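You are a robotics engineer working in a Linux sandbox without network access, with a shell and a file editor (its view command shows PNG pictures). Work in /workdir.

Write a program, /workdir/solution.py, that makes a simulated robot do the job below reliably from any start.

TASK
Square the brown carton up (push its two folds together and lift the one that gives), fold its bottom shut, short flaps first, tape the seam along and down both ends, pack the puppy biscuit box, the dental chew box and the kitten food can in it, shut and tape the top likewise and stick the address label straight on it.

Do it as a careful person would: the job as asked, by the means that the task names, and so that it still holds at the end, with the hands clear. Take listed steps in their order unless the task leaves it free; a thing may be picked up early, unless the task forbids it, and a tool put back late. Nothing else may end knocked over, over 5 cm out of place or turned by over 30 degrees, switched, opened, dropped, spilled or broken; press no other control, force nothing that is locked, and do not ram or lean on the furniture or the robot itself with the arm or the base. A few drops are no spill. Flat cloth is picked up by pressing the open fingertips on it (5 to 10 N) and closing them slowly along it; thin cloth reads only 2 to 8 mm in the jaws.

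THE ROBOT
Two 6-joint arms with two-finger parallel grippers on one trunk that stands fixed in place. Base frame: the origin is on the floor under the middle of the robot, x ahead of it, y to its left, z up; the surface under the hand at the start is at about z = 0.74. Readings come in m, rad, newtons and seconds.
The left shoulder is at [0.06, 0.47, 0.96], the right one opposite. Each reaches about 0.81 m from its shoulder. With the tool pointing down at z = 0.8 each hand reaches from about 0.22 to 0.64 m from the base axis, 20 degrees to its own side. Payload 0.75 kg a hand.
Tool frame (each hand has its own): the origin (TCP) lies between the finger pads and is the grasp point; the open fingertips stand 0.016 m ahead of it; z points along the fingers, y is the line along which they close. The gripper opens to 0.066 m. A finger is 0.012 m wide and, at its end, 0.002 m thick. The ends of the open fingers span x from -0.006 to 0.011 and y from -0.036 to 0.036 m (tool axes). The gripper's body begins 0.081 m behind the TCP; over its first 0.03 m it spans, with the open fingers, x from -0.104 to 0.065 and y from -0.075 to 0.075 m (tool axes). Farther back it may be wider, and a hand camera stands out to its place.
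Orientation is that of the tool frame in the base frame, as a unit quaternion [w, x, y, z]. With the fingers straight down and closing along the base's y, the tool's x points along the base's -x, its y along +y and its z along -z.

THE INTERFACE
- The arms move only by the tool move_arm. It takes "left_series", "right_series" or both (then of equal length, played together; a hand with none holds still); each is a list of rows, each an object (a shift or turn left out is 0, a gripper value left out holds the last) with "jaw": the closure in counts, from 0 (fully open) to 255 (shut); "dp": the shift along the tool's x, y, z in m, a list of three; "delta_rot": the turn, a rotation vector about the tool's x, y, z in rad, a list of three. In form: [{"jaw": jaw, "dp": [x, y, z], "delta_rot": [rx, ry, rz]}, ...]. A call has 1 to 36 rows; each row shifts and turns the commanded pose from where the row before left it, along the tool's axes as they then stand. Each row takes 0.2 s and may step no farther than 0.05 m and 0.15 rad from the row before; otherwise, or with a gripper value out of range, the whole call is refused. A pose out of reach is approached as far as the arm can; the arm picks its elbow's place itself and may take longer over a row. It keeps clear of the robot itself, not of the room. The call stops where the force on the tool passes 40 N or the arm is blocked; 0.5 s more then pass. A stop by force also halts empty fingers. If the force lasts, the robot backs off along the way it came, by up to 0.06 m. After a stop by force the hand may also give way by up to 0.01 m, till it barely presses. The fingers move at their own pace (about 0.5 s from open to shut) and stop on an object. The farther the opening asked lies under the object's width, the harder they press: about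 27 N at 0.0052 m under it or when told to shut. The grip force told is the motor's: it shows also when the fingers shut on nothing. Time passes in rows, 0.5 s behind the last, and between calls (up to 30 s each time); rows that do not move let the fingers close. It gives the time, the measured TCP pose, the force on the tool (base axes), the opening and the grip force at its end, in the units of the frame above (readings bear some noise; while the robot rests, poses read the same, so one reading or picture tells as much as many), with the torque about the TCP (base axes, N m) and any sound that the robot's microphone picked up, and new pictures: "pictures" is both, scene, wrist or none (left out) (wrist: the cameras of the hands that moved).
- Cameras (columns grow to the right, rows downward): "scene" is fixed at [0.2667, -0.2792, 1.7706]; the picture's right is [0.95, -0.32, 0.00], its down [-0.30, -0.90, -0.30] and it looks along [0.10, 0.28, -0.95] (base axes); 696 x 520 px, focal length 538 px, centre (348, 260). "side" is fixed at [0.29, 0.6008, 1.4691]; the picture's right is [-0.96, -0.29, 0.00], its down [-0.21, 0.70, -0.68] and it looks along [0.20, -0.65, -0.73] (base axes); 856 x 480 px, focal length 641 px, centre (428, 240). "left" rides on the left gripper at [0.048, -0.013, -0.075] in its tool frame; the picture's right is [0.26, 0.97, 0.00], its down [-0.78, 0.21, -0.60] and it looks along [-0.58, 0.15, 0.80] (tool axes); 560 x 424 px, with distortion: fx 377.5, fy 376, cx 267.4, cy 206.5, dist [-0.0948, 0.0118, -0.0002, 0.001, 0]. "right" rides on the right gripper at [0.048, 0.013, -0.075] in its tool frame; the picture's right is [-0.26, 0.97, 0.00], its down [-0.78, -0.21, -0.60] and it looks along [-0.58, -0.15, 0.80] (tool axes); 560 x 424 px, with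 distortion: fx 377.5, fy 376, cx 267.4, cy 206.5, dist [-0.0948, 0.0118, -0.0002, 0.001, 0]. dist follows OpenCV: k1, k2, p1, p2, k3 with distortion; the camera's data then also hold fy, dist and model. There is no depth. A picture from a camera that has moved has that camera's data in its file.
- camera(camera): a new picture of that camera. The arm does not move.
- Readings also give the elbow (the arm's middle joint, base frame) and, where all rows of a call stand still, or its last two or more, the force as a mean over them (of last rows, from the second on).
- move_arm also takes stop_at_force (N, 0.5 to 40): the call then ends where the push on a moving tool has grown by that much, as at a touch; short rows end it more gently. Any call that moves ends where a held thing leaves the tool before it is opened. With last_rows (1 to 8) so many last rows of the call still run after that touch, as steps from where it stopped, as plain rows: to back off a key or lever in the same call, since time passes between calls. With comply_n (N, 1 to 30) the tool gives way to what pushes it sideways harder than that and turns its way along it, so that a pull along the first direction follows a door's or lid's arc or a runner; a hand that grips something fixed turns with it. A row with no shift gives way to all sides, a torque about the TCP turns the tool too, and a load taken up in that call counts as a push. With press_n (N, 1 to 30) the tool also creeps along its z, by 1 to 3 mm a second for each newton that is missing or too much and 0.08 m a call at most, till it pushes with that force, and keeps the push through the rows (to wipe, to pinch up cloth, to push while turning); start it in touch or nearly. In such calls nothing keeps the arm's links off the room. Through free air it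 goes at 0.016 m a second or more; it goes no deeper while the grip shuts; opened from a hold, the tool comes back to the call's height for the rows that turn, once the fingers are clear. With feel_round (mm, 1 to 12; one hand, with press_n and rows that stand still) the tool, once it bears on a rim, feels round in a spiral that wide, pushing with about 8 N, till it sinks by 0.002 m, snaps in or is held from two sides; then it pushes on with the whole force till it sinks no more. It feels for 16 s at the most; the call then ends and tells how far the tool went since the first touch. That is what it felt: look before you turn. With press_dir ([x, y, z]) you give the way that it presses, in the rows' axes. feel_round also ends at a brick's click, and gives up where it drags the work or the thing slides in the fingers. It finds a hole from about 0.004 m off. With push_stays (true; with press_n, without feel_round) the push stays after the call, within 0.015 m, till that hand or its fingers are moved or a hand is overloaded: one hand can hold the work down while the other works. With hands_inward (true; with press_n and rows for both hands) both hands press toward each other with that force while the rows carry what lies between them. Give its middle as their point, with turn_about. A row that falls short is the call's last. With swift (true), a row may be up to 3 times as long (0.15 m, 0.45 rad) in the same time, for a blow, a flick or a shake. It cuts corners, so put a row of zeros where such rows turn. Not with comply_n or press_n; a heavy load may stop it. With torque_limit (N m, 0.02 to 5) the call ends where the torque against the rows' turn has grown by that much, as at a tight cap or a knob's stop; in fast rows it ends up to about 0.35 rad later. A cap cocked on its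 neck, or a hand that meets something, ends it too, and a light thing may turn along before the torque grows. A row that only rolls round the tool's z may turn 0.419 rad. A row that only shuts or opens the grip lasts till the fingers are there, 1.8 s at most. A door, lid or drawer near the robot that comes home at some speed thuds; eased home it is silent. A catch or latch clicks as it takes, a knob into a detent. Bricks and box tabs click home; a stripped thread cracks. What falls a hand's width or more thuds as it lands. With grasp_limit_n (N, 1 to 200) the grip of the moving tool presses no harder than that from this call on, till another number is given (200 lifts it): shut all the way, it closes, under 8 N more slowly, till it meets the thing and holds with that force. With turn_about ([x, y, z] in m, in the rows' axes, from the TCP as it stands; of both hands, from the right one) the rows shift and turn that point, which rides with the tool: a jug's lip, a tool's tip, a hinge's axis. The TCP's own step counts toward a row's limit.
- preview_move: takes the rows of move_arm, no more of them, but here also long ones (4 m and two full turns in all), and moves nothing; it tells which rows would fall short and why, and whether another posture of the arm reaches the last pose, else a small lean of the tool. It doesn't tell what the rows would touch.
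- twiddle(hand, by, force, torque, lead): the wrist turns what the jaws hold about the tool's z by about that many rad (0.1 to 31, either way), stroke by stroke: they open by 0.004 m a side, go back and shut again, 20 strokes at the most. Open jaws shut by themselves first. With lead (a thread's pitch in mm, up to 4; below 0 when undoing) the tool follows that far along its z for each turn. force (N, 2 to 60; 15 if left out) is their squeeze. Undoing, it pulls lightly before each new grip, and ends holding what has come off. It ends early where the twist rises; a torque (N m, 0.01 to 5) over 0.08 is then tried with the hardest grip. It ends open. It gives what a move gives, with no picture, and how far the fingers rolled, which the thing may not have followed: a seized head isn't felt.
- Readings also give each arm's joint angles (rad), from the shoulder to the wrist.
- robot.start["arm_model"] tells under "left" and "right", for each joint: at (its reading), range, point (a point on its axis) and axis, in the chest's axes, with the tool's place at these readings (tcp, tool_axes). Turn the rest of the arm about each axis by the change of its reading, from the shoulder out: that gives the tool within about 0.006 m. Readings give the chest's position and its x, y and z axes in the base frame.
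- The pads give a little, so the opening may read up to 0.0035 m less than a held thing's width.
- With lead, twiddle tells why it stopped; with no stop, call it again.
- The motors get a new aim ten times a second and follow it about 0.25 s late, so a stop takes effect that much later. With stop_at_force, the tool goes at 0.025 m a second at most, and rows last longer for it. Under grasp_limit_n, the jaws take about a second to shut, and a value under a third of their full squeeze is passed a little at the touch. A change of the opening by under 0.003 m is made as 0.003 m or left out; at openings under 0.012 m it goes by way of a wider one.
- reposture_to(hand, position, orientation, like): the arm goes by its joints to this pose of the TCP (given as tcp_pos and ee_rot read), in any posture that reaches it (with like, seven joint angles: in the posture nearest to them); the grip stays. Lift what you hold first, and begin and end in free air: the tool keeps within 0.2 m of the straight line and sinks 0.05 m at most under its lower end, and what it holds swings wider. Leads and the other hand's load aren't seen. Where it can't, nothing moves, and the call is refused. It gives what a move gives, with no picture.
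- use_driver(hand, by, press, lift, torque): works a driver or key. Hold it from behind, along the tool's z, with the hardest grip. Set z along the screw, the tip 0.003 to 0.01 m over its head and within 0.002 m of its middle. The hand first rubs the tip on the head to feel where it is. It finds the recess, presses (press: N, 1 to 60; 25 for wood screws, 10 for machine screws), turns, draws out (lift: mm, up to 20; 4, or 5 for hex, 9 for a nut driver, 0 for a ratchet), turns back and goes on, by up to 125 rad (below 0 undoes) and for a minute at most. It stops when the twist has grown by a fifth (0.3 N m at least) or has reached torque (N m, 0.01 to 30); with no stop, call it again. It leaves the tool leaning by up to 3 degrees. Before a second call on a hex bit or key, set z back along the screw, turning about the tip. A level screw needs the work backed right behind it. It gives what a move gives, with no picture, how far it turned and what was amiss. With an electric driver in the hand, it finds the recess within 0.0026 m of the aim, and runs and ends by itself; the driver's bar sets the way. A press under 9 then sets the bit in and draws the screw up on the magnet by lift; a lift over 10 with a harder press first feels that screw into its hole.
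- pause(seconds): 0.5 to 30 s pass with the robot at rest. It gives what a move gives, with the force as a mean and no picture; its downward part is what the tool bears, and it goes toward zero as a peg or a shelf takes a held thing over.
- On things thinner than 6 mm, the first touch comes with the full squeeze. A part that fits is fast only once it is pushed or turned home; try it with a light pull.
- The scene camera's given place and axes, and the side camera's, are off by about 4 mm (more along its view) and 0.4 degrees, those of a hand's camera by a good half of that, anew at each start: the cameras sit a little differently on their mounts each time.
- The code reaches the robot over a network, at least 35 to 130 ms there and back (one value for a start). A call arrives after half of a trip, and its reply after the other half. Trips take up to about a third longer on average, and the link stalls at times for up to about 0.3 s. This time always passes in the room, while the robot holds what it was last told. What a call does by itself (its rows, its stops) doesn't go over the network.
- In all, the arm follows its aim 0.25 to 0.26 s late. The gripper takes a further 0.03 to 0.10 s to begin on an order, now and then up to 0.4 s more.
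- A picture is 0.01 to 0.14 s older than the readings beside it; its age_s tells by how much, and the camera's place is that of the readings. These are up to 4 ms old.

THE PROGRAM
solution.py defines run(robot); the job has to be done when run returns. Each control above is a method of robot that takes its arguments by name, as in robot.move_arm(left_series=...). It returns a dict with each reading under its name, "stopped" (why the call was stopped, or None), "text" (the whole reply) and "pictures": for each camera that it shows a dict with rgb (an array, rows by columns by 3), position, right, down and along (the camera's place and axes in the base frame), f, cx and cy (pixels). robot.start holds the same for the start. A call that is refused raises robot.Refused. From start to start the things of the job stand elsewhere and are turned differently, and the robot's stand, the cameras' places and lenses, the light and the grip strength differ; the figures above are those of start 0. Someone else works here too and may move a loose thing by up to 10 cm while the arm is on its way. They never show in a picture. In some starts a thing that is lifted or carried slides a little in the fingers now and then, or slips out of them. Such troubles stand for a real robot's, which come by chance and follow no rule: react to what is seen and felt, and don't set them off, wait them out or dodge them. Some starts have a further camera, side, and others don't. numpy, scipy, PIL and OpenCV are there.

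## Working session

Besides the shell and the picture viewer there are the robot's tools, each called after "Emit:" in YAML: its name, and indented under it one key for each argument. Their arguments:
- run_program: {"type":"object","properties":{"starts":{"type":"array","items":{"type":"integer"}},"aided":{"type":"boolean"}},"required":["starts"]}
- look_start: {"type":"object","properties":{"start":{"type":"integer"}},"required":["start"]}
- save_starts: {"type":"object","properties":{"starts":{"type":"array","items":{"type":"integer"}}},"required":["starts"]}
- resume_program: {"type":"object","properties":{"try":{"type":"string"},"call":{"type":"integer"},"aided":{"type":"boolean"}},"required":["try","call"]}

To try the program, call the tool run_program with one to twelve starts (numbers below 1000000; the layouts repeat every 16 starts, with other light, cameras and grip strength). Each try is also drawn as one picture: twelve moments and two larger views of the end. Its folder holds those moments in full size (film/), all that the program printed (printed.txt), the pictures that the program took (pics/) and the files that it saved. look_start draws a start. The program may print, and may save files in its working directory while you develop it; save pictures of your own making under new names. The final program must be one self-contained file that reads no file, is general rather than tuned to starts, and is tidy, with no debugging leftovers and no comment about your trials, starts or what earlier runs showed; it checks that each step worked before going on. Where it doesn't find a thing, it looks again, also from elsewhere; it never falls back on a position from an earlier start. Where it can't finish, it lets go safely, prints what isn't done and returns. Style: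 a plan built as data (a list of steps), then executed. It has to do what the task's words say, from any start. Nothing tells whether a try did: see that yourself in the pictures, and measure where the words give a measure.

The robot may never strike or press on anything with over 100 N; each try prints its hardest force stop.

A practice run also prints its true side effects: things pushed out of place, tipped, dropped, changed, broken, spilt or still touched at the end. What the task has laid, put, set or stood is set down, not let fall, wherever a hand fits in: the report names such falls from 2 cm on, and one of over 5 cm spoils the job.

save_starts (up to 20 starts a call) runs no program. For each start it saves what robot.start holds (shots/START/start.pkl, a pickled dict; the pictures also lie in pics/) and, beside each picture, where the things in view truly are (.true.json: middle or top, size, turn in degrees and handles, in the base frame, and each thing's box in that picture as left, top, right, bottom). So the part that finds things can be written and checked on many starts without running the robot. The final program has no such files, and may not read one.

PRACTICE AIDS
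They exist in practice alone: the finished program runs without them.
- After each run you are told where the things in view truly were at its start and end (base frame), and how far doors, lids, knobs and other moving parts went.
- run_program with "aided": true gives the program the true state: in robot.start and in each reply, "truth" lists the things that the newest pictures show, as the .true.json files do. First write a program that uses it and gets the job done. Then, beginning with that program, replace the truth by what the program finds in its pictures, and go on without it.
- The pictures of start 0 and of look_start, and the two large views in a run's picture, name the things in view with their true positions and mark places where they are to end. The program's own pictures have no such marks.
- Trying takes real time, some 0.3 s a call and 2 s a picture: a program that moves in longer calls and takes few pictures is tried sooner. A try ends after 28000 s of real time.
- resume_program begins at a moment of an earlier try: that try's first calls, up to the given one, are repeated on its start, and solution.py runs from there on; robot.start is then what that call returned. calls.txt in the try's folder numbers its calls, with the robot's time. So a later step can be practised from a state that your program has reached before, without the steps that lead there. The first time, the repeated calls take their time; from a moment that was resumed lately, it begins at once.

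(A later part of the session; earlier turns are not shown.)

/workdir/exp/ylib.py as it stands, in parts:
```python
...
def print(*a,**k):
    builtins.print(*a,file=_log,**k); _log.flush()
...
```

View /workdir/v/m.png

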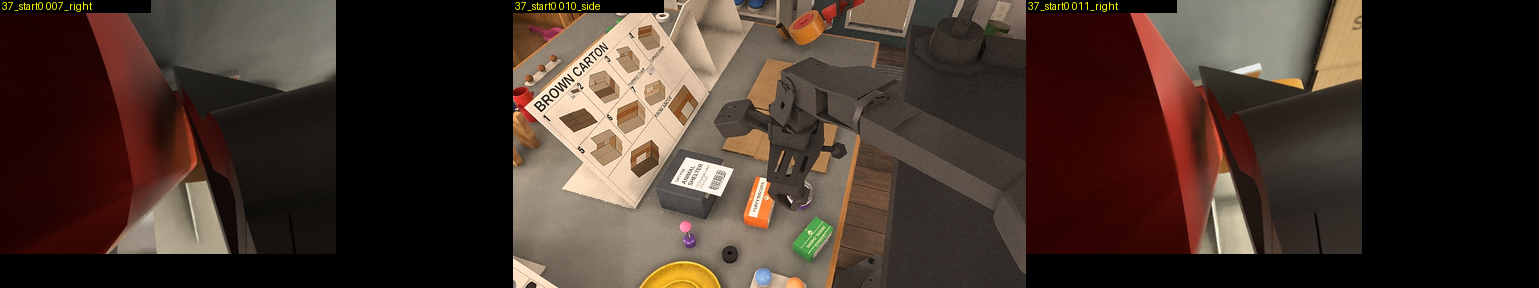

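```bash
cd /workdir; ls; cat src/a_base.py src/b_cam.py src/c_arm.py src/d_motion.py
```

```text
__pycache__
exp
last.sh
mk.sh
mont.py
pics
runs
shots
solution.py
src
start0
v
import math
import numpy as np
import cv2
from scipy.spatial.transform import Rotation
from scipy.optimize import least_squares

X, Y, Z = np.eye(3)
HANDS = ("left", "right")
rad, deg = np.radians, np.degrees


def vec(*a):
    return np.array(a, float)


def unit(v):
    v = np.asarray(v, float)
    return v / np.linalg.norm(v)


def rot(v):
    """Rotation matrix of a rotation vector."""
    return cv2.Rodrigues(np.asarray(v, float))[0]


def rotvec(R):
    return Rotation.from_matrix(R).as_rotvec()


def from_quat(q):
    return Rotation.from_quat([q[1], q[2], q[3], q[0]]).as_matrix()


def to_quat(R):
    x, y, z, w = Rotation.from_matrix(R).as_quat()
    return [float(w), float(x), float(y), float(z)]


def pose(p=(0, 0, 0), R=None):
    T = np.eye(4)
    T[:3, 3] = p
    if R is not None:
        T[:3, :3] = R
    return T


def inv(T):
    return pose(-T[:3, :3].T @ T[:3, 3], T[:3, :3].T)


def apply(T, pts):
    return np.asarray(pts, float) @ T[:3, :3].T + T[:3, 3]


def aim(z, y=None, x=None):
    """Tool axes with the fingers along z and the tool's y (or x) as near as may be to the one given."""
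    z = unit(z)
    if y is not None:
        x = unit(np.cross(y, z))
    else:
        x = unit(np.asarray(x, float) - z * np.dot(x, z))
    return np.column_stack([x, np.cross(z, x), z])


def between(A, B, s):
    return pose(A[:3, 3] + s * (B[:3, 3] - A[:3, 3]), A[:3, :3] @ rot(s * rotvec(A[:3, :3].T @ B[:3, :3])))


def gap(A, B):
    return np.linalg.norm(B[:3, 3] - A[:3, 3]), np.linalg.norm(rotvec(A[:3, :3].T @ B[:3, :3]))


def wrap(a, period=2 * math.pi):
    return (a + period / 2) % period - period / 2


class View:
    """A picture with its camera: T is the camera's pose (right, down, along) in the base frame."""

    def __init__(self, data):
        self.rgb = np.asarray(data["rgb"], np.uint8) if "rgb" in data else None
        u, _, vt = np.linalg.svd(np.column_stack([data["right"], data["down"], data["along"]]))
        self.T = pose(data["position"], u @ vt)
        self.f = vec(data["f"], data.get("fy", data["f"]))
        self.c = vec(data["cx"], data["cy"])
        self.dist = np.asarray(data.get("dist", np.zeros(5)), float)

    def project(self, pts, T=None):
        T = self.T if T is None else T
        q = (np.asarray(pts, float) - T[:3, 3]) @ T[:3, :3]
        n = q[..., :2] / np.maximum(q[..., 2:], 1e-3)
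        r2 = np.minimum((n * n).sum(-1, keepdims=True), 2.0)
        return n * (1 + self.dist[0] * r2 + self.dist[1] * r2 * r2) * self.f + self.c

    def rays(self, px, T=None):
        T = self.T if T is None else T
        d = (np.asarray(px, float) - self.c) / self.f
        n = d
        for _ in range(6):
            r2 = (n * n).sum(-1, keepdims=True)
            n = d / (1 + self.dist[0] * r2 + self.dist[1] * r2 * r2)
        return np.concatenate([n, np.ones(n.shape[:-1] + (1,))], -1) @ T[:3, :3].T

    def on_level(self, px, z, T=None):
        T = self.T if T is None else T
        d = self.rays(px, T)
        return T[:3, 3] + d * ((z - T[2, 3]) / d[..., 2:])


SHOULDER = {"left": vec(0.06, 0.47, 0.96), "right": vec(0.06, -0.47, 0.96)}
MIRROR = {"left": vec(-1, 1, 1, -1, 1, -1), "right": np.ones(6)}
UPPER, UPPER_BEND, FORE, HAND = 0.3059, 0.1974, 0.3, 0.1998
LIMITS = np.array([[-3.05, 3.05], [-1.81, 1.22], [0.035, 3.1], [-3.05, 3.05], [-1.83, 2.19], [-3.05, 3.05]])


def rz(a):
    c, s = math.cos(a), math.sin(a)
    return np.array([[c, -s, 0], [s, c, 0], [0, 0, 1.0]])


def ry(a):
    c, s = math.cos(a), math.sin(a)
    return np.array([[c, 0, s], [0, 1.0, 0], [-s, 0, c]])


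def rx(a):
    c, s = math.cos(a), math.sin(a)
    return np.array([[1.0, 0, 0], [0, c, -s], [0, s, c]])


def forward(hand, q):
    """Tool pose, elbow and wrist for six joint angles (counted as on the right arm)."""
    elbow = SHOULDER[hand] + UPPER * (rz(q[0]) @ ry(q[1] + UPPER_BEND))[:, 2]
    R = rz(q[0]) @ ry(q[1] + q[2])
    wrist = elbow + FORE * R[:, 2]
    R = R @ rz(q[3]) @ ry(q[4]) @ rz(q[5])
    return pose(wrist + HAND * R[:, 2], R), elbow, wrist


def postures(hand, T):
    """The elbow-up joint angles that give a tool pose: none, or one for each way of bending the wrist."""
    w = T[:3, 3] - HAND * T[:3, 2] - SHOULDER[hand]
    d = np.linalg.norm(w)
    if not 0.1 < d < UPPER + FORE - 0.001:
        return []
    q0 = math.atan2(w[1], w[0])
    lean = math.atan2(math.hypot(w[0], w[1]), w[2]) - math.acos((UPPER ** 2 + d * d - FORE ** 2) / (2 * UPPER * d))
    q1 = lean - UPPER_BEND
    q2 = math.acos((d * d - UPPER ** 2 - FORE ** 2) / (2 * UPPER * FORE)) + UPPER_BEND
    M = (rz(q0) @ ry(q1 + q2)).T @ T[:3, :3]
    a, b, c = math.atan2(M[1, 2], M[0, 2]), math.acos(np.clip(M[2, 2], -1, 1)), math.atan2(M[2, 1], -M[2, 0])
    return [vec(q0, q1, q2, a, b, c), vec(q0, q1, q2, wrap(a + math.pi), -b, wrap(c + math.pi))]


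def slack(q):
    """How far the joints are from their nearest limit."""
    return float(min((q - LIMITS[:, 0]).min(), (LIMITS[:, 1] - q).min()))


TIP = 0.016
TABLE = 0.74
OPEN, SHUT = 0.066, 0.0
STIFFNESS = vec(80, 225, 165, 65, 85, 28)
FRICTION = vec(4.2, 4.0, 4.0, 2.0, 1.8, 4.8) / 1000
FRICTION_PER_LOAD = vec(0, 0.48, 0.4, 0, 0, 0)
SAG = np.array([[0, 11, 0, 0, 0, 0], [0, 24, 19, 0, 0, 0], [0, 19, 9, 35, 24, 0]]) / 1000


class Failure(Exception):
    """A step could not be done."""


def tip(point, R):
    """The tool pose with axes R whose fingertips are at the point."""
    return pose(np.asarray(point, float) - TIP * R[:, 2], R)


def shifted(T, by):
    return pose(T[:3, 3] + by, T[:3, :3])


def levers(hand, q):
    """The tool pose and a function that gives the joint torques of a force at a point."""
    T, elbow, wrist = forward(hand, q)
    level, fore = rz(q[0])[:, 1], rz(q[0]) @ ry(q[1] + q[2])
    axes = np.array([Z, level, level, fore[:, 2], (fore @ rz(q[3]))[:, 1], T[:3, 2]])
    pivots = np.array([SHOULDER[hand], SHOULDER[hand], elbow, wrist, wrist, wrist])
    return T, (elbow, wrist, T[:3, 3]), lambda point, force: (np.cross(point - pivots, force) * axes).sum(1)


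class Arm:
    """One soft arm. It leads each wanted pose by the sag and the friction of its joints, and by the wanted push."""

    def __init__(self, hand, reading):
        self.hand = hand
        self.zero, self.flex, self.play = np.zeros((3, 6))
        self.way, self.trim = np.zeros((2, 6))
        self.push, self.load, self.opening = np.zeros(3), (0.0, np.zeros(3)), OPEN
        self.read(reading)
        self.sent = self.read_pose
        self.stay()

    def read(self, reading):
        h = self.hand
        self.read_pose = pose(reading[h + "_tcp_pos"], from_quat(reading[h + "_ee_rot"]))
        self.joints = np.array(reading[h + "_joint angles"])[[0, 1, 3, 4, 5, 6]] * MIRROR[h]
        self.force, self.width = np.array(reading[h + "_wrist_force"]), reading[h + "_width"]

    def weight_lag(self, q):
        T, points, torque = levers(self.hand, q)
        lag = sum(sag * torque(point, Z) for sag, point in zip(SAG, points))
        return lag + torque(apply(T, self.load[1]), 9.81 * self.load[0] * Z) / STIFFNESS

    def error(self, q):
        """How far the joints truly stand from their readings."""
        lag = self.weight_lag(q)
        return self.zero - self.flex * lag - self.play * np.tanh(lag / 0.0005)

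    @property
    def pose(self):
        return forward(self.hand, self.joints + self.error(self.joints))[0]

    @property
    def tip(self):
        return apply(self.pose, TIP * Z)

    def stay(self):
        """Want the pose that the arm has now."""
        self.q, self.goal, self.push = self.joints + self.error(self.joints), self.pose, np.zeros(3)

    def follow(self, T, q):
        """The joint angles for a pose, going on from q."""
        near = [q + wrap(p - q) for p in postures(self.hand, T)]
        near = min(near, key=lambda p: np.abs(p - q).sum()) if near else None
        if near is None or slack(near) < 0.01:
            raise Failure(f"the {self.hand} arm cannot reach {T[:3, 3].round(3)}")
        return near

    def lead(self, q, way, push):
        """The pose to command so that the joints come to q and the fingertips push as wanted."""
        T, _, torque = levers(self.hand, q)
        lag = self.weight_lag(q)
        lag = lag + way * (FRICTION + FRICTION_PER_LOAD * np.abs(lag)) + torque(apply(T, TIP * Z), push) / STIFFNESS
        return forward(self.hand, q - self.error(q) + lag + self.trim)[0]

    def track(self, stations):
        """The arm's states (goal, q, way, push, sent) along a list of (pose, push)."""
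        states, q, way = [], self.q, self.way
        for T, push in stations:
            q, last = self.follow(T, q), q
            way = np.clip(way + (q - last) / 0.002, -1, 1)
            states.append((T, q, way, push, self.lead(q, way, push)))
        return states


class Robot:
    """Both arms and the cameras."""

    def __init__(self, link):
        self.link, self.reading = link, link.start
        self.arm = {hand: Arm(hand, link.start) for hand in HANDS}
        self.left, self.right = self.arm["left"], self.arm["right"]

    def take(self, reading):
        self.reading = reading
        for arm in self.arm.values():
            arm.read(reading)

    def move(self, left=(), right=(), push=None, jaws=None, speed=0.025, turn=0.1, **options):
        """Take the hands through their poses together. push and jaws give a hand its push (N) and its opening (m).

        Both hands get rows in every call, since an idle one would let its push go. Returns why it stopped, or None.
        """
        paths = {h: [self.arm[h].goal] + ([p] if isinstance(p, np.ndarray) else list(p))
                 for h, p in zip(HANDS, (left, right))}
        legs = max(2, *map(len, paths.values()))
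        paths = {h: p + p[-1:] * (legs - len(p)) for h, p in paths.items()}
        pushes = {h: (a.push, np.asarray((push or {}).get(h, a.push), float)) for h, a in self.arm.items()}
        stations = {h: [] for h in HANDS}
        for leg in range(legs - 1):
            gaps = [gap(p[leg], p[leg + 1]) for p in paths.values()]
            rows = max(max(d / speed, a / turn) for d, a in gaps)
            if leg == 0:
                rows = max(rows, *(np.linalg.norm(b - a) / 4 for a, b in pushes.values()))
            rows = max(1, math.ceil(rows - 1e-6))
            for s in np.arange(1, rows + 1) / rows:
                for h, (a, b) in pushes.items():
                    stations[h].append((between(paths[h][leg], paths[h][leg + 1], s), b if leg else a + s * (b - a)))
        states = {h: self.arm[h].track(stations[h]) for h in HANDS}
        for hand, opening in (jaws or {}).items():
            self.arm[hand].opening = opening
        for first in range(0, len(states["left"]), 36):
            stopped = self.play({h: s[first:first + 36] for h, s in states.items()}, options)
            if stopped:
                return stopped
        return None

    def play(self, states, options):
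        series = {}
        for hand, arm in self.arm.items():
            poses = [arm.sent] + [state[-1] for state in states[hand]]
            steps = [inv(A) @ B for A, B in zip(poses, poses[1:])]
            jaw = int(round(255 * (1 - arm.opening / OPEN)))
            series[hand + "_series"] = [{"jaw": jaw, "dp": D[:3, 3].round(7).tolist(),
                                         "delta_rot": rotvec(D[:3, :3]).round(7).tolist()} for D in steps]
        self.take(self.link.move_arm(**series, **options))
        stopped = self.reading["stopped"] or ("fell short" if "approached as far" in self.reading["text"] else None)
        for hand, arm in self.arm.items():
            if stopped:
                arm.sent = arm.read_pose
                arm.stay()
            else:
                arm.goal, arm.q, arm.way, arm.push, arm.sent = states[hand][-1]
        return stopped

    def settle(self, *hands, within=0.001):
        """In free air: trim away what the joints still lack of their goal."""
        for _ in range(3):
            off = [self.arm[h] for h in hands if gap(self.arm[h].pose, self.arm[h].goal)[0] > within]
            if not off:
                return
            for arm in off:
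                lack = arm.q - arm.joints - arm.error(arm.joints)
                arm.trim += lack
                arm.way = np.where(np.abs(lack) > 0.0016, np.sign(lack), arm.way)
            self.move()

    def anchor(self, hand, T=None):
        """In free air: go to a pose by the joints, after which the commanded pose is known exactly."""
        arm = self.arm[hand]
        T = arm.goal if T is None else T
        q = arm.follow(T, arm.q)
        arm.way, arm.trim, arm.push = np.clip(arm.way + (q - arm.q) / 0.002, -1, 1), np.zeros(6), np.zeros(3)
        sent = arm.lead(q, arm.way, arm.push)
        like = np.insert(q * MIRROR[hand], 2, 0.0).tolist()
        self.take(self.link.reposture_to(hand=hand, position=sent[:3, 3].tolist(), orientation=to_quat(sent[:3, :3]),
                                         like=like))
        arm.goal, arm.q, arm.sent = T, q, sent
```

```bash
cd /workdir; cat exp/ylib.py exp/grip.py; cat mk.sh last.sh; cat exp/e31.py; ls exp runs 2>/dev/null | head -120
```

```text
np.set_printoptions(suppress=True, precision=3, linewidth=200)
import pickle, builtins
_log=open('log.txt','w')
def print(*a,**k):
    builtins.print(*a,file=_log,**k); _log.flush()
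STATE=[]
class Link:
    def __init__(s,robot): s._r=robot; s.start=robot.start; s.n=N0; s.Refused=robot.Refused; s.last=robot.start
    def __getattr__(s,name):
        f=getattr(s._r,name)
        def call(**k):
            r=f(**k); s.n+=1
            if 'truth' in r and name!='camera': s.last=r
            for l in r['text'].split('\n'):
                if name!='camera' and ':' in l and not any(w in l.split(':')[0] for w in ('time','tcp_pos','ee_rot','wrist_force','moment','width','finger_force','joint angles','elbow','chest','allow a turn','stops so far','mean force','truth')): print('   TXT',s.n,l[:170])
            return r
        return call
class Bot(Robot):
    def __init__(s,robot):
        Robot.__init__(s,Link(robot))
        if STATE0:
            for h in HANDS: s.arm[h].__dict__.update(STATE0[h]); s.arm[h].read(robot.start)
            s.mem=STATE0.get('mem',{})
        else: s.mem={}
    def dump(s):
        STATE.append((s.link.n,{**{h:dict(s.arm[h].__dict__) for h in HANDS},'mem':s.mem})); STATE[-1]=pickle.loads(pickle.dumps(STATE[-1])); pickle.dump(STATE,open('state.pkl','wb'))
    def play(s,*a):
        r=Robot.play(s,*a); s.dump(); return r
    def anchor(s,*a):
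        Robot.anchor(s,*a); s.dump()
    def go(s,tag=None,soft=False,**k):
        r=s.move(**k)
        if r and not soft: s.tell('STOP '+str(r)); raise Failure(r)
        if tag is not None: s.tell(tag,[h for h in HANDS if h in k or np.any(s.arm[h].push) or h in k.get('jaws',{})])
        return r
    def tell(s,tag,hs=HANDS):
        print(f"[{s.link.n}] {tag} t={s.reading['time']}", s.carton())
        for h in hs:
            a=s.arm[h]; M=a.pose; T=a.goal
            print(f"      {h[0]} tip{a.tip} e{np.round(1000*(M[:3,3]-T[:3,3]))} r{np.round(deg(rotvec(M[:3,:3]@T[:3,:3].T)),1)} F{a.force} w{a.width}")
    def truth(s): return {t['name']:t for t in s.link.last.get('truth',[])}
    def carton(s):
        T=s.truth(); o=''
        if 'brown carton' in T: c=T['brown carton']; o=f"C{c['centre']} yaw{c['yaw']} tilt{c['tilt']} "
        for n,t in sorted(T.items()):
            if n.startswith('brown carton') and 'now' in t and ('wall' in n or abs(t['now'])>1.5): o+=''.join(w[0] for w in n.split()[2:])+f"={t['now']:.1f} "
        return o
    def cam(s,*cs):
        for c in cs: r=s.link.camera(camera=c)
        return r
    def wait(s,t,tag='wait'):
        for i in range(int(t/7.2)+1):
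            s.move(left=[s.left.goal]*max(1,min(36,int((t-7.2*i)/0.2))))
        s.tell(tag,())
def up(T,*d): return shifted(T,vec(*d))
def mount(h):
    s=1 if h=='left' else -1
    u,_,vt=np.linalg.svd(np.array([[0.2588*s,0.9659,0],[-0.776,0.208*s,-0.596],[-0.5757,0.1543*s,0.803]]).T)
    return pose([0.048,-0.013*s,-0.075],u@vt)
def jpath(arm,T):
    "poses along a straight line in joint space"
    c=[q for q in postures(arm.hand,T) if slack(q)>0.02]
    if not c: raise Failure(f'no posture {arm.hand} {T[:3,3]}')
    q1=min(c,key=lambda q:np.abs(q-arm.q).sum()); n=int(np.abs(q1-arm.q).max()/0.06)+1
    return [forward(arm.hand,arm.q+(q1-arm.q)*i/n)[0] for i in range(1,n)]+[T]
def run(robot):
    try: main(Bot(robot))
    except Failure as e: print('FAIL',e)
Z0={'left':vec(15.17,-4.95,-2.27,-29.08,21.53,-30.16)/1000,'right':vec(1.39,-9.27,7.67,12.01,-14.95,42.18)/1000}
def cal0(b):
    for h in HANDS: b.arm[h].zero=Z0[h]; b.arm[h].stay()
def jgo(b,tag=None,**k):
    for h in HANDS:
        if h in k: k[h]=jpath(b.arm[h],k[h])
    return b.go(tag=tag,**k)
def gunt(b):
    t=b.truth().get('red tape gun'); return None if t is None else {k:t[k] for k in t if k in('centre','yaw','tilt','handles','foot_top_z')}
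def box_pts(x,y,z,step=0.01):
    g=[np.linspace(a,b,max(2,int(math.ceil((b-a)/step))+1)) for a,b in (x,y,z)]
    P=np.stack(np.meshgrid(*g,indexing='ij'),-1); m=np.ones(P.shape[:3],bool); m[1:-1,1:-1,1:-1]=False
    return P[m]
def finger_pts(w):
    P=[]
    for z in np.arange(0.016,-0.076,-0.005):
        hx=min(0.003+(0.016-z)*0.32,0.023); t=min(0.002+(0.016-z)*0.37,0.025)
        for s in (1,-1): P+=[(x,s*(w/2+y),z) for x in (-hx,0,hx) for y in (0,t)]
    return np.array(P)
def body_pts(h):
    s=-0.013 if h=='left' else 0.013
    return np.vstack([box_pts((-0.035,0.022),(-0.075,0.075),(-0.098,-0.073)),box_pts((0.02,0.062),(s-0.012,s+0.012),(-0.09,-0.068)),
      box_pts((-0.04,0.02),(-0.022,0.022),(-0.135,-0.098)),box_pts((-0.105,-0.04),(-0.027,0.027),(-0.14,-0.097)),box_pts((-0.032,0.032),(-0.032,0.032),(-0.215,-0.135))])
BODY={h:body_pts(h) for h in HANDS}
def arm_pts(h,T,w=0.0,q=None,fingers=True):
    P=[apply(T,BODY[h])]
    if fingers: P.append(apply(T,finger_pts(w)))
    if q is not None:
        _,e,wr=forward(h,q); R=aim(wr-e,x=[0.01,0.02,1]); P.append(apply(pose(wr,R),box_pts((-0.035,0.035),(-0.035,0.035),(-0.3,0.0),0.025)))
    return np.vstack(P)
def best_q(h,T):
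    c=[q for q in postures(h,T) if slack(q)>0.03 and q[4]>0]
    return c[0] if c else None
def stand_gap(P):
    e=np.column_stack([P[:,0]-0.172,P[:,2]-0.833])
    return e.max(1).min()
#!/bin/sh
# mk.sh exp [run call]
cd /workdir; cat src/[a-w]_*.py > solution.py
python3 - "$2" "$3" >> solution.py <<'PY'
import sys,pickle,glob,base64
if sys.argv[1]:
    g=sys.argv[1]; g=g if '_' in g else '%03d_*'%int(g)
    d=pickle.load(open(glob.glob('runs/'+g)[0]+'/state.pkl','rb'))
    e=[e for e in d if e[0]<=int(sys.argv[2])][-1]
    print('import pickle,base64; STATE0=pickle.loads(base64.b64decode(%r)); N0=%s'%(base64.b64encode(pickle.dumps(e[1])),sys.argv[2]))
else: print('STATE0=None; N0=0')
PY
cat exp/grip.py exp/ylib.py exp/$1.py >> solution.py; python3 -m py_compile solution.py
#!/bin/sh
ls -d /workdir/runs/* | sort | tail -1
def main(b):
    cal0(b)
    for h in HANDS: b.anchor(h)
    G=pose([0.382,-0.541,0.769],rz(rad(5))); u,v,w=G[:3,:3].T
    p=rad(45); z=math.cos(p)*u-math.sin(p)*w
    R=aim(z,x=-w)   # block up
    T=pose(apply(G,[0.03,0,-0.008]),R); print(postures('right',T))
    jgo(b,None,right=up(T,0,0,0.09),left=pose([0.35,0.25,1.0],aim(-Z,y=Y)),jaws={'right':0.05})
    b.go('down',right=T,speed=0.012)
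    b.go(jaws={'right':0},right=[T]*6); b.tell('shut',('right',)); print(b.reading['right_finger_force'])
    b.cam('right'); 
    H=inv(T)@G; b.mem['H']=H
    # stand it up about the nose
    nose=apply(G,[0.245,-0.03,-0.029])
    P=[]
    for a in range(10,91,10):
        Q=pose(nose+vec(-0.0015*a,0,0.0003*a),rot(v*rad(a)))@pose(-nose); P.append(Q@T)
    b.right.load=(0.3,apply(H,[0.12,0.02,0]))
    b.go('30',right=P[:3],speed=0.015); b.cam('side','right'); print(gunt(b))
    b.right.load=(0.45,apply(H,[0.12,0.02,0]))
    b.go('60',right=P[3:6],speed=0.015); b.cam('side','right'); print(gunt(b))
exp:
ba.py
ba0.py
camerr.py
e1.py
e10.py
e11.py
e12.py
e13.py
e14.py
e15.py
e16.py
e17.py
e18.py
e19.py
e2.py
e20.py
e21.py
e22.py
e23.py
e24.py
e25.py
e26.py
e27.py
e28.py
e29.py
e3.py
e30.py
e31.py
e4.py
e5.py
e6.py
e7.py
e8.py
e9.py
fitf.py
fitg.py
fith.py
fitk.py
grip.py
off.py
plot.py
sfm.py
xlib.py
ylib.py

runs:
002_start0
003_start0
004_start0
005_start0
006_start0
007_start0
008_start0
009_start0
010_start0
011_start0
012_start0
013_start0
014_start0
015_start0
016_start0
017_start0
018_start0
019_start0
019_start1
020_start0
021_start0
021_start6
022_start0
023_start0
024_start0
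025_start0
026_start0
027_start0
028_start0
029_start0
030_start0
031_start0
032_start0
033_start0
034_start0
035_start0
036_start0
037_start0
```

View /workdir/start0/pics/000_scene.png

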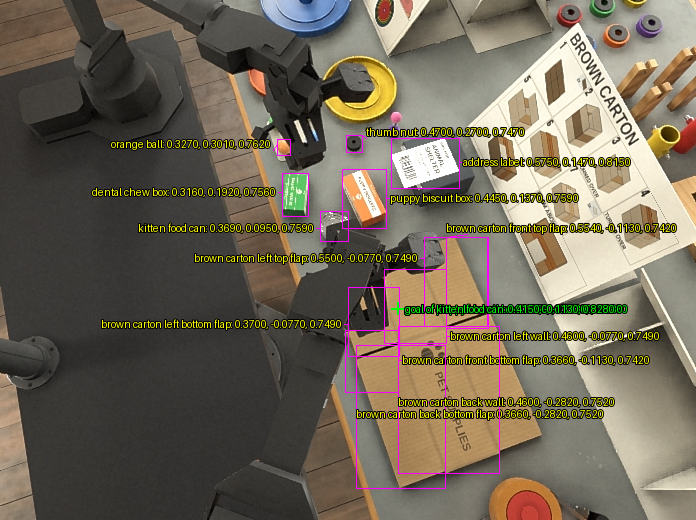

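View /workdir/start0/pics/000_side.png

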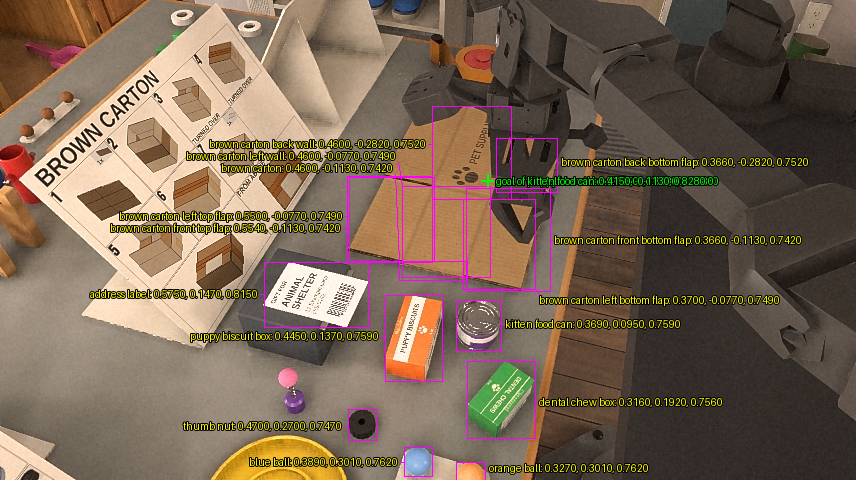

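```bash
cd /workdir; cat exp/off.py; cat mont.py; ls shots/0 shots/0/pics; python3 -c "
import json,glob
for f in glob.glob('shots/0/pics/*scene*.true.json'):
    d=json.load(open(f))
    for t in (d if isinstance(d,list) else d['things']): print(t)
"; ls runs/037_start0 runs/037_start0/*/ | head -50
```

```text
# offline helpers
import sys,pickle,glob
sys.path.insert(0,'/workdir/exp')
for f in ('a_base','b_cam','c_arm','d_motion'): exec(open(f'/workdir/src/{f}.py').read())
np.set_printoptions(suppress=True,precision=4,linewidth=200)
def mount(h):
    s=1 if h=='left' else -1
    u,_,vt=np.linalg.svd(np.array([[0.2588*s,0.9659,0],[-0.776,0.208*s,-0.596],[-0.5757,0.1543*s,0.803]]).T)
    return pose([0.048,-0.013*s,-0.075],u@vt)
M0={'left':pose(vec(-1.1,0.06,-3.96)/1000,rot(vec(4.52,4.09,-1.12)/1000)),'right':pose(vec(4.02,-0.16,2.78)/1000,rot(vec(-2.23,-2.13,2.25)/1000))}
def wview(v,h):
    V=View(v['pic']); V.T=v['T']@mount(h)@M0[h]; return V
def ortho(V,z,x0,x1,y0,y1,res=0.0005,grid=0.01):
    xs=np.arange(x0,x1,res); ys=np.arange(y1,y0,-res)
    P=np.stack(np.broadcast_arrays(xs[None],ys[:,None],z),-1); m=V.project(P).astype(np.float32)
    im=cv2.remap(V.rgb,m[...,0],m[...,1],cv2.INTER_CUBIC)
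    if grid:
        for x in np.arange(math.ceil(x0/grid)*grid,x1,grid):
            for y in np.arange(math.ceil(y0/grid)*grid,y1,grid):
                big=abs(round(x/0.05)*0.05-x)<1e-6 and abs(round(y/0.05)*0.05-y)<1e-6
                c=(int(round((x-x0)/res)),int(round((y1-y)/res)))
                cv2.circle(im,c,2 if big else 0,(0,255,255),-1)
                if big: cv2.putText(im,f'{x:.2f},{y:.2f}',c,0,0.3,(0,255,255))
    return im
def save(im,f='/workdir/v/m.png'): cv2.imwrite(f,im[...,::-1])
def tri(obs):
    A=np.zeros((3,3)); b=np.zeros(3)
    for V,px in obs:
        d=unit(V.rays(px)); M=np.eye(3)-np.outer(d,d); A+=M; b+=M@V.T[:3,3]
    p=np.linalg.solve(A,b); return p,[float(np.linalg.norm(V.project(p)-px).round(1)) for V,px in obs]
exec(open('/workdir/exp/grip.py').read())
#!/usr/bin/env python3
"""mont.py out.png cols scale files... : labelled contact sheet"""
import sys,os
from PIL import Image, ImageDraw
out,cols,sc=sys.argv[1],int(sys.argv[2]),float(sys.argv[3]); fs=sys.argv[4:]
ims=[]
for f in fs:
    crop=None
    if '@' in f: f,c=f.split('@'); crop=tuple(map(int,c.split(',')))
    im=Image.open(f).convert('RGB')
    if crop: im=im.crop(crop)
    im=im.resize((int(im.width*sc),int(im.height*sc)),Image.LANCZOS)
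    d=ImageDraw.Draw(im); d.rectangle((0,0,150,12),fill='black'); d.text((2,0),f.split('/')[-3][-9:]+' '+os.path.basename(f)[:-4] if f.count('/')>1 else os.path.basename(f),fill='yellow'); ims.append(im)
w=max(i.width for i in ims); h=max(i.height for i in ims); rows=(len(ims)+cols-1)//cols
W=Image.new('RGB',(w*cols,h*rows))
for k,i in enumerate(ims): W.paste(i,((k%cols)*w,(k//cols)*h))
W.save(out)
shots/0:
pics
start.pkl

shots/0/pics:
000_left.json
000_left.png
000_left.true.json
000_right.json
000_right.png
000_right.true.json
000_scene.json
000_scene.png
000_scene.true.json
000_side.json
000_side.png
000_side.true.json
{'name': 'brown carton', 'centre': [0.46, -0.113, 0.742], 'size': [0.24, 0.101, 0.004], 'yaw': -90.0, 'tilt': 0, 'foot_top_z': [0.74, 0.743]}
{'name': 'puppy biscuit box', 'centre': [0.445, 0.137, 0.759], 'size': [0.105, 0.052, 0.038], 'yaw': -86.0, 'tilt': 0, 'foot_top_z': [0.74, 0.778], 'box': [342, 169, 386, 228]}
{'name': 'brown carton inside', 'top': [0.415, -0.113, 0.828], 'size': [0.228, 0.158], 'yaw': -90.0}
{'name': 'dental chew box', 'centre': [0.316, 0.192, 0.756], 'size': [0.08, 0.045, 0.032], 'yaw': 68.0, 'tilt': 0, 'foot_top_z': [0.74, 0.772], 'box': [282, 173, 308, 216]}
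{'name': 'kitten food can', 'centre': [0.369, 0.095, 0.759], 'size': [0.056, 0.056, 0.038], 'yaw': -88.0, 'tilt': 0, 'foot_top_z': [0.74, 0.778], 'box': [320, 211, 348, 241]}
{'name': 'address label', 'centre': [0.575, 0.147, 0.815], 'size': [0.076, 0.114, 0.0], 'yaw': -90.0, 'tilt': 0, 'foot_top_z': [0.814, 0.816], 'box': [391, 138, 459, 188]}
{'name': 'brown carton left bottom flap', 'centre': [0.37, -0.077, 0.749], 'handles': [[0.335, -0.105, 0.75]], 'moves': 'turns', 'axis': [0.0, -1.0, 0.03], 'pivot': [0.413, -0.077, 0.749], 'now': 0.0, 'shut_open': [90.0, 0.0], 'box': [348, 287, 399, 356]}
{'name': 'brown carton front bottom flap', 'centre': [0.366, -0.113, 0.742], 'handles': [[0.331, -0.074, 0.742]], 'moves': 'turns', 'axis': [0.0, 1.0, 0.0], 'pivot': [0.409, -0.113, 0.742], 'now': 0.0, 'shut_open': [90.0, 0.0], 'box': [345, 330, 398, 392]}
{'name': 'brown carton left wall', 'centre': [0.46, -0.077, 0.749], 'moves': 'turns', 'axis': [-1.0, 0.0, 0.0], 'pivot': [0.46, -0.162, 0.75], 'now': 2.0, 'shut_open': [90.0, 0.0], 'box': [384, 269, 446, 343]}
{'name': 'orange ball', 'centre': [0.327, 0.301, 0.762], 'size': [0.032, 0.032, 0.032], 'yaw': -90.0, 'tilt': 0, 'foot_top_z': [0.746, 0.778], 'box': [277, 139, 290, 155]}
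{'name': 'brown carton back bottom flap', 'centre': [0.366, -0.282, 0.752], 'handles': [[0.331, -0.321, 0.752]], 'moves': 'turns', 'axis': [0.0, -1.0, 0.0], 'pivot': [0.409, -0.282, 0.752], 'now': 0.0, 'shut_open': [90.0, 0.0], 'box': [356, 345, 445, 488]}
{'name': 'blue ball', 'centre': [0.389, 0.301, 0.762], 'size': [0.032, 0.032, 0.032], 'yaw': -90.0, 'tilt': 0, 'foot_top_z': [0.746, 0.778]}
{'name': 'brown carton back wall', 'centre': [0.46, -0.282, 0.752], 'moves': 'turns', 'axis': [-1.0, 0.0, 0.0], 'pivot': [0.46, -0.402, 0.75], 'now': 178.0, 'shut_open': [90.0, 0.0], 'box': [398, 326, 499, 473]}
{'name': 'brown carton left top flap', 'centre': [0.55, -0.077, 0.749], 'handles': [[0.585, -0.077, 0.749]], 'moves': 'turns', 'axis': [0.0, 1.0, -0.03], 'pivot': [0.507, -0.077, 0.749], 'now': 0.0, 'shut_open': [90.0, 0.0], 'box': [424, 237, 487, 326]}
{'name': 'brown carton front top flap', 'centre': [0.554, -0.113, 0.742], 'handles': [[0.589, -0.113, 0.742]], 'moves': 'turns', 'axis': [0.0, -1.0, 0.0], 'pivot': [0.511, -0.113, 0.742], 'now': 0.0, 'shut_open': [90.0, 0.0], 'box': [446, 237, 488, 328]}
{'name': 'thumb nut', 'centre': [0.47, 0.27, 0.747], 'size': [0.032, 0.032, 0.014], 'yaw': -90.0, 'tilt': 0, 'foot_top_z': [0.74, 0.754], 'box': [346, 135, 362, 152]}
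runs/037_start0:
calls.txt
film
film.png
log.txt
pics
printed.txt
solution.py
state.pkl

runs/037_start0/film/:
00_0s.png
01_0s.png
02_10s.png
03_10s.png
04_10s.png
05_10s.png
06_17s.png
07_17s.png
08_17s.png
09_17s.png
10_17s.png
11_17s.png

runs/037_start0/pics/:
000_left.json
000_left.png
000_right.json
000_right.png
000_scene.json
000_scene.png
000_side.json
000_side.png
007_right.json
007_right.png
010_side.json
010_side.png
011_right.json
011_right.png
```

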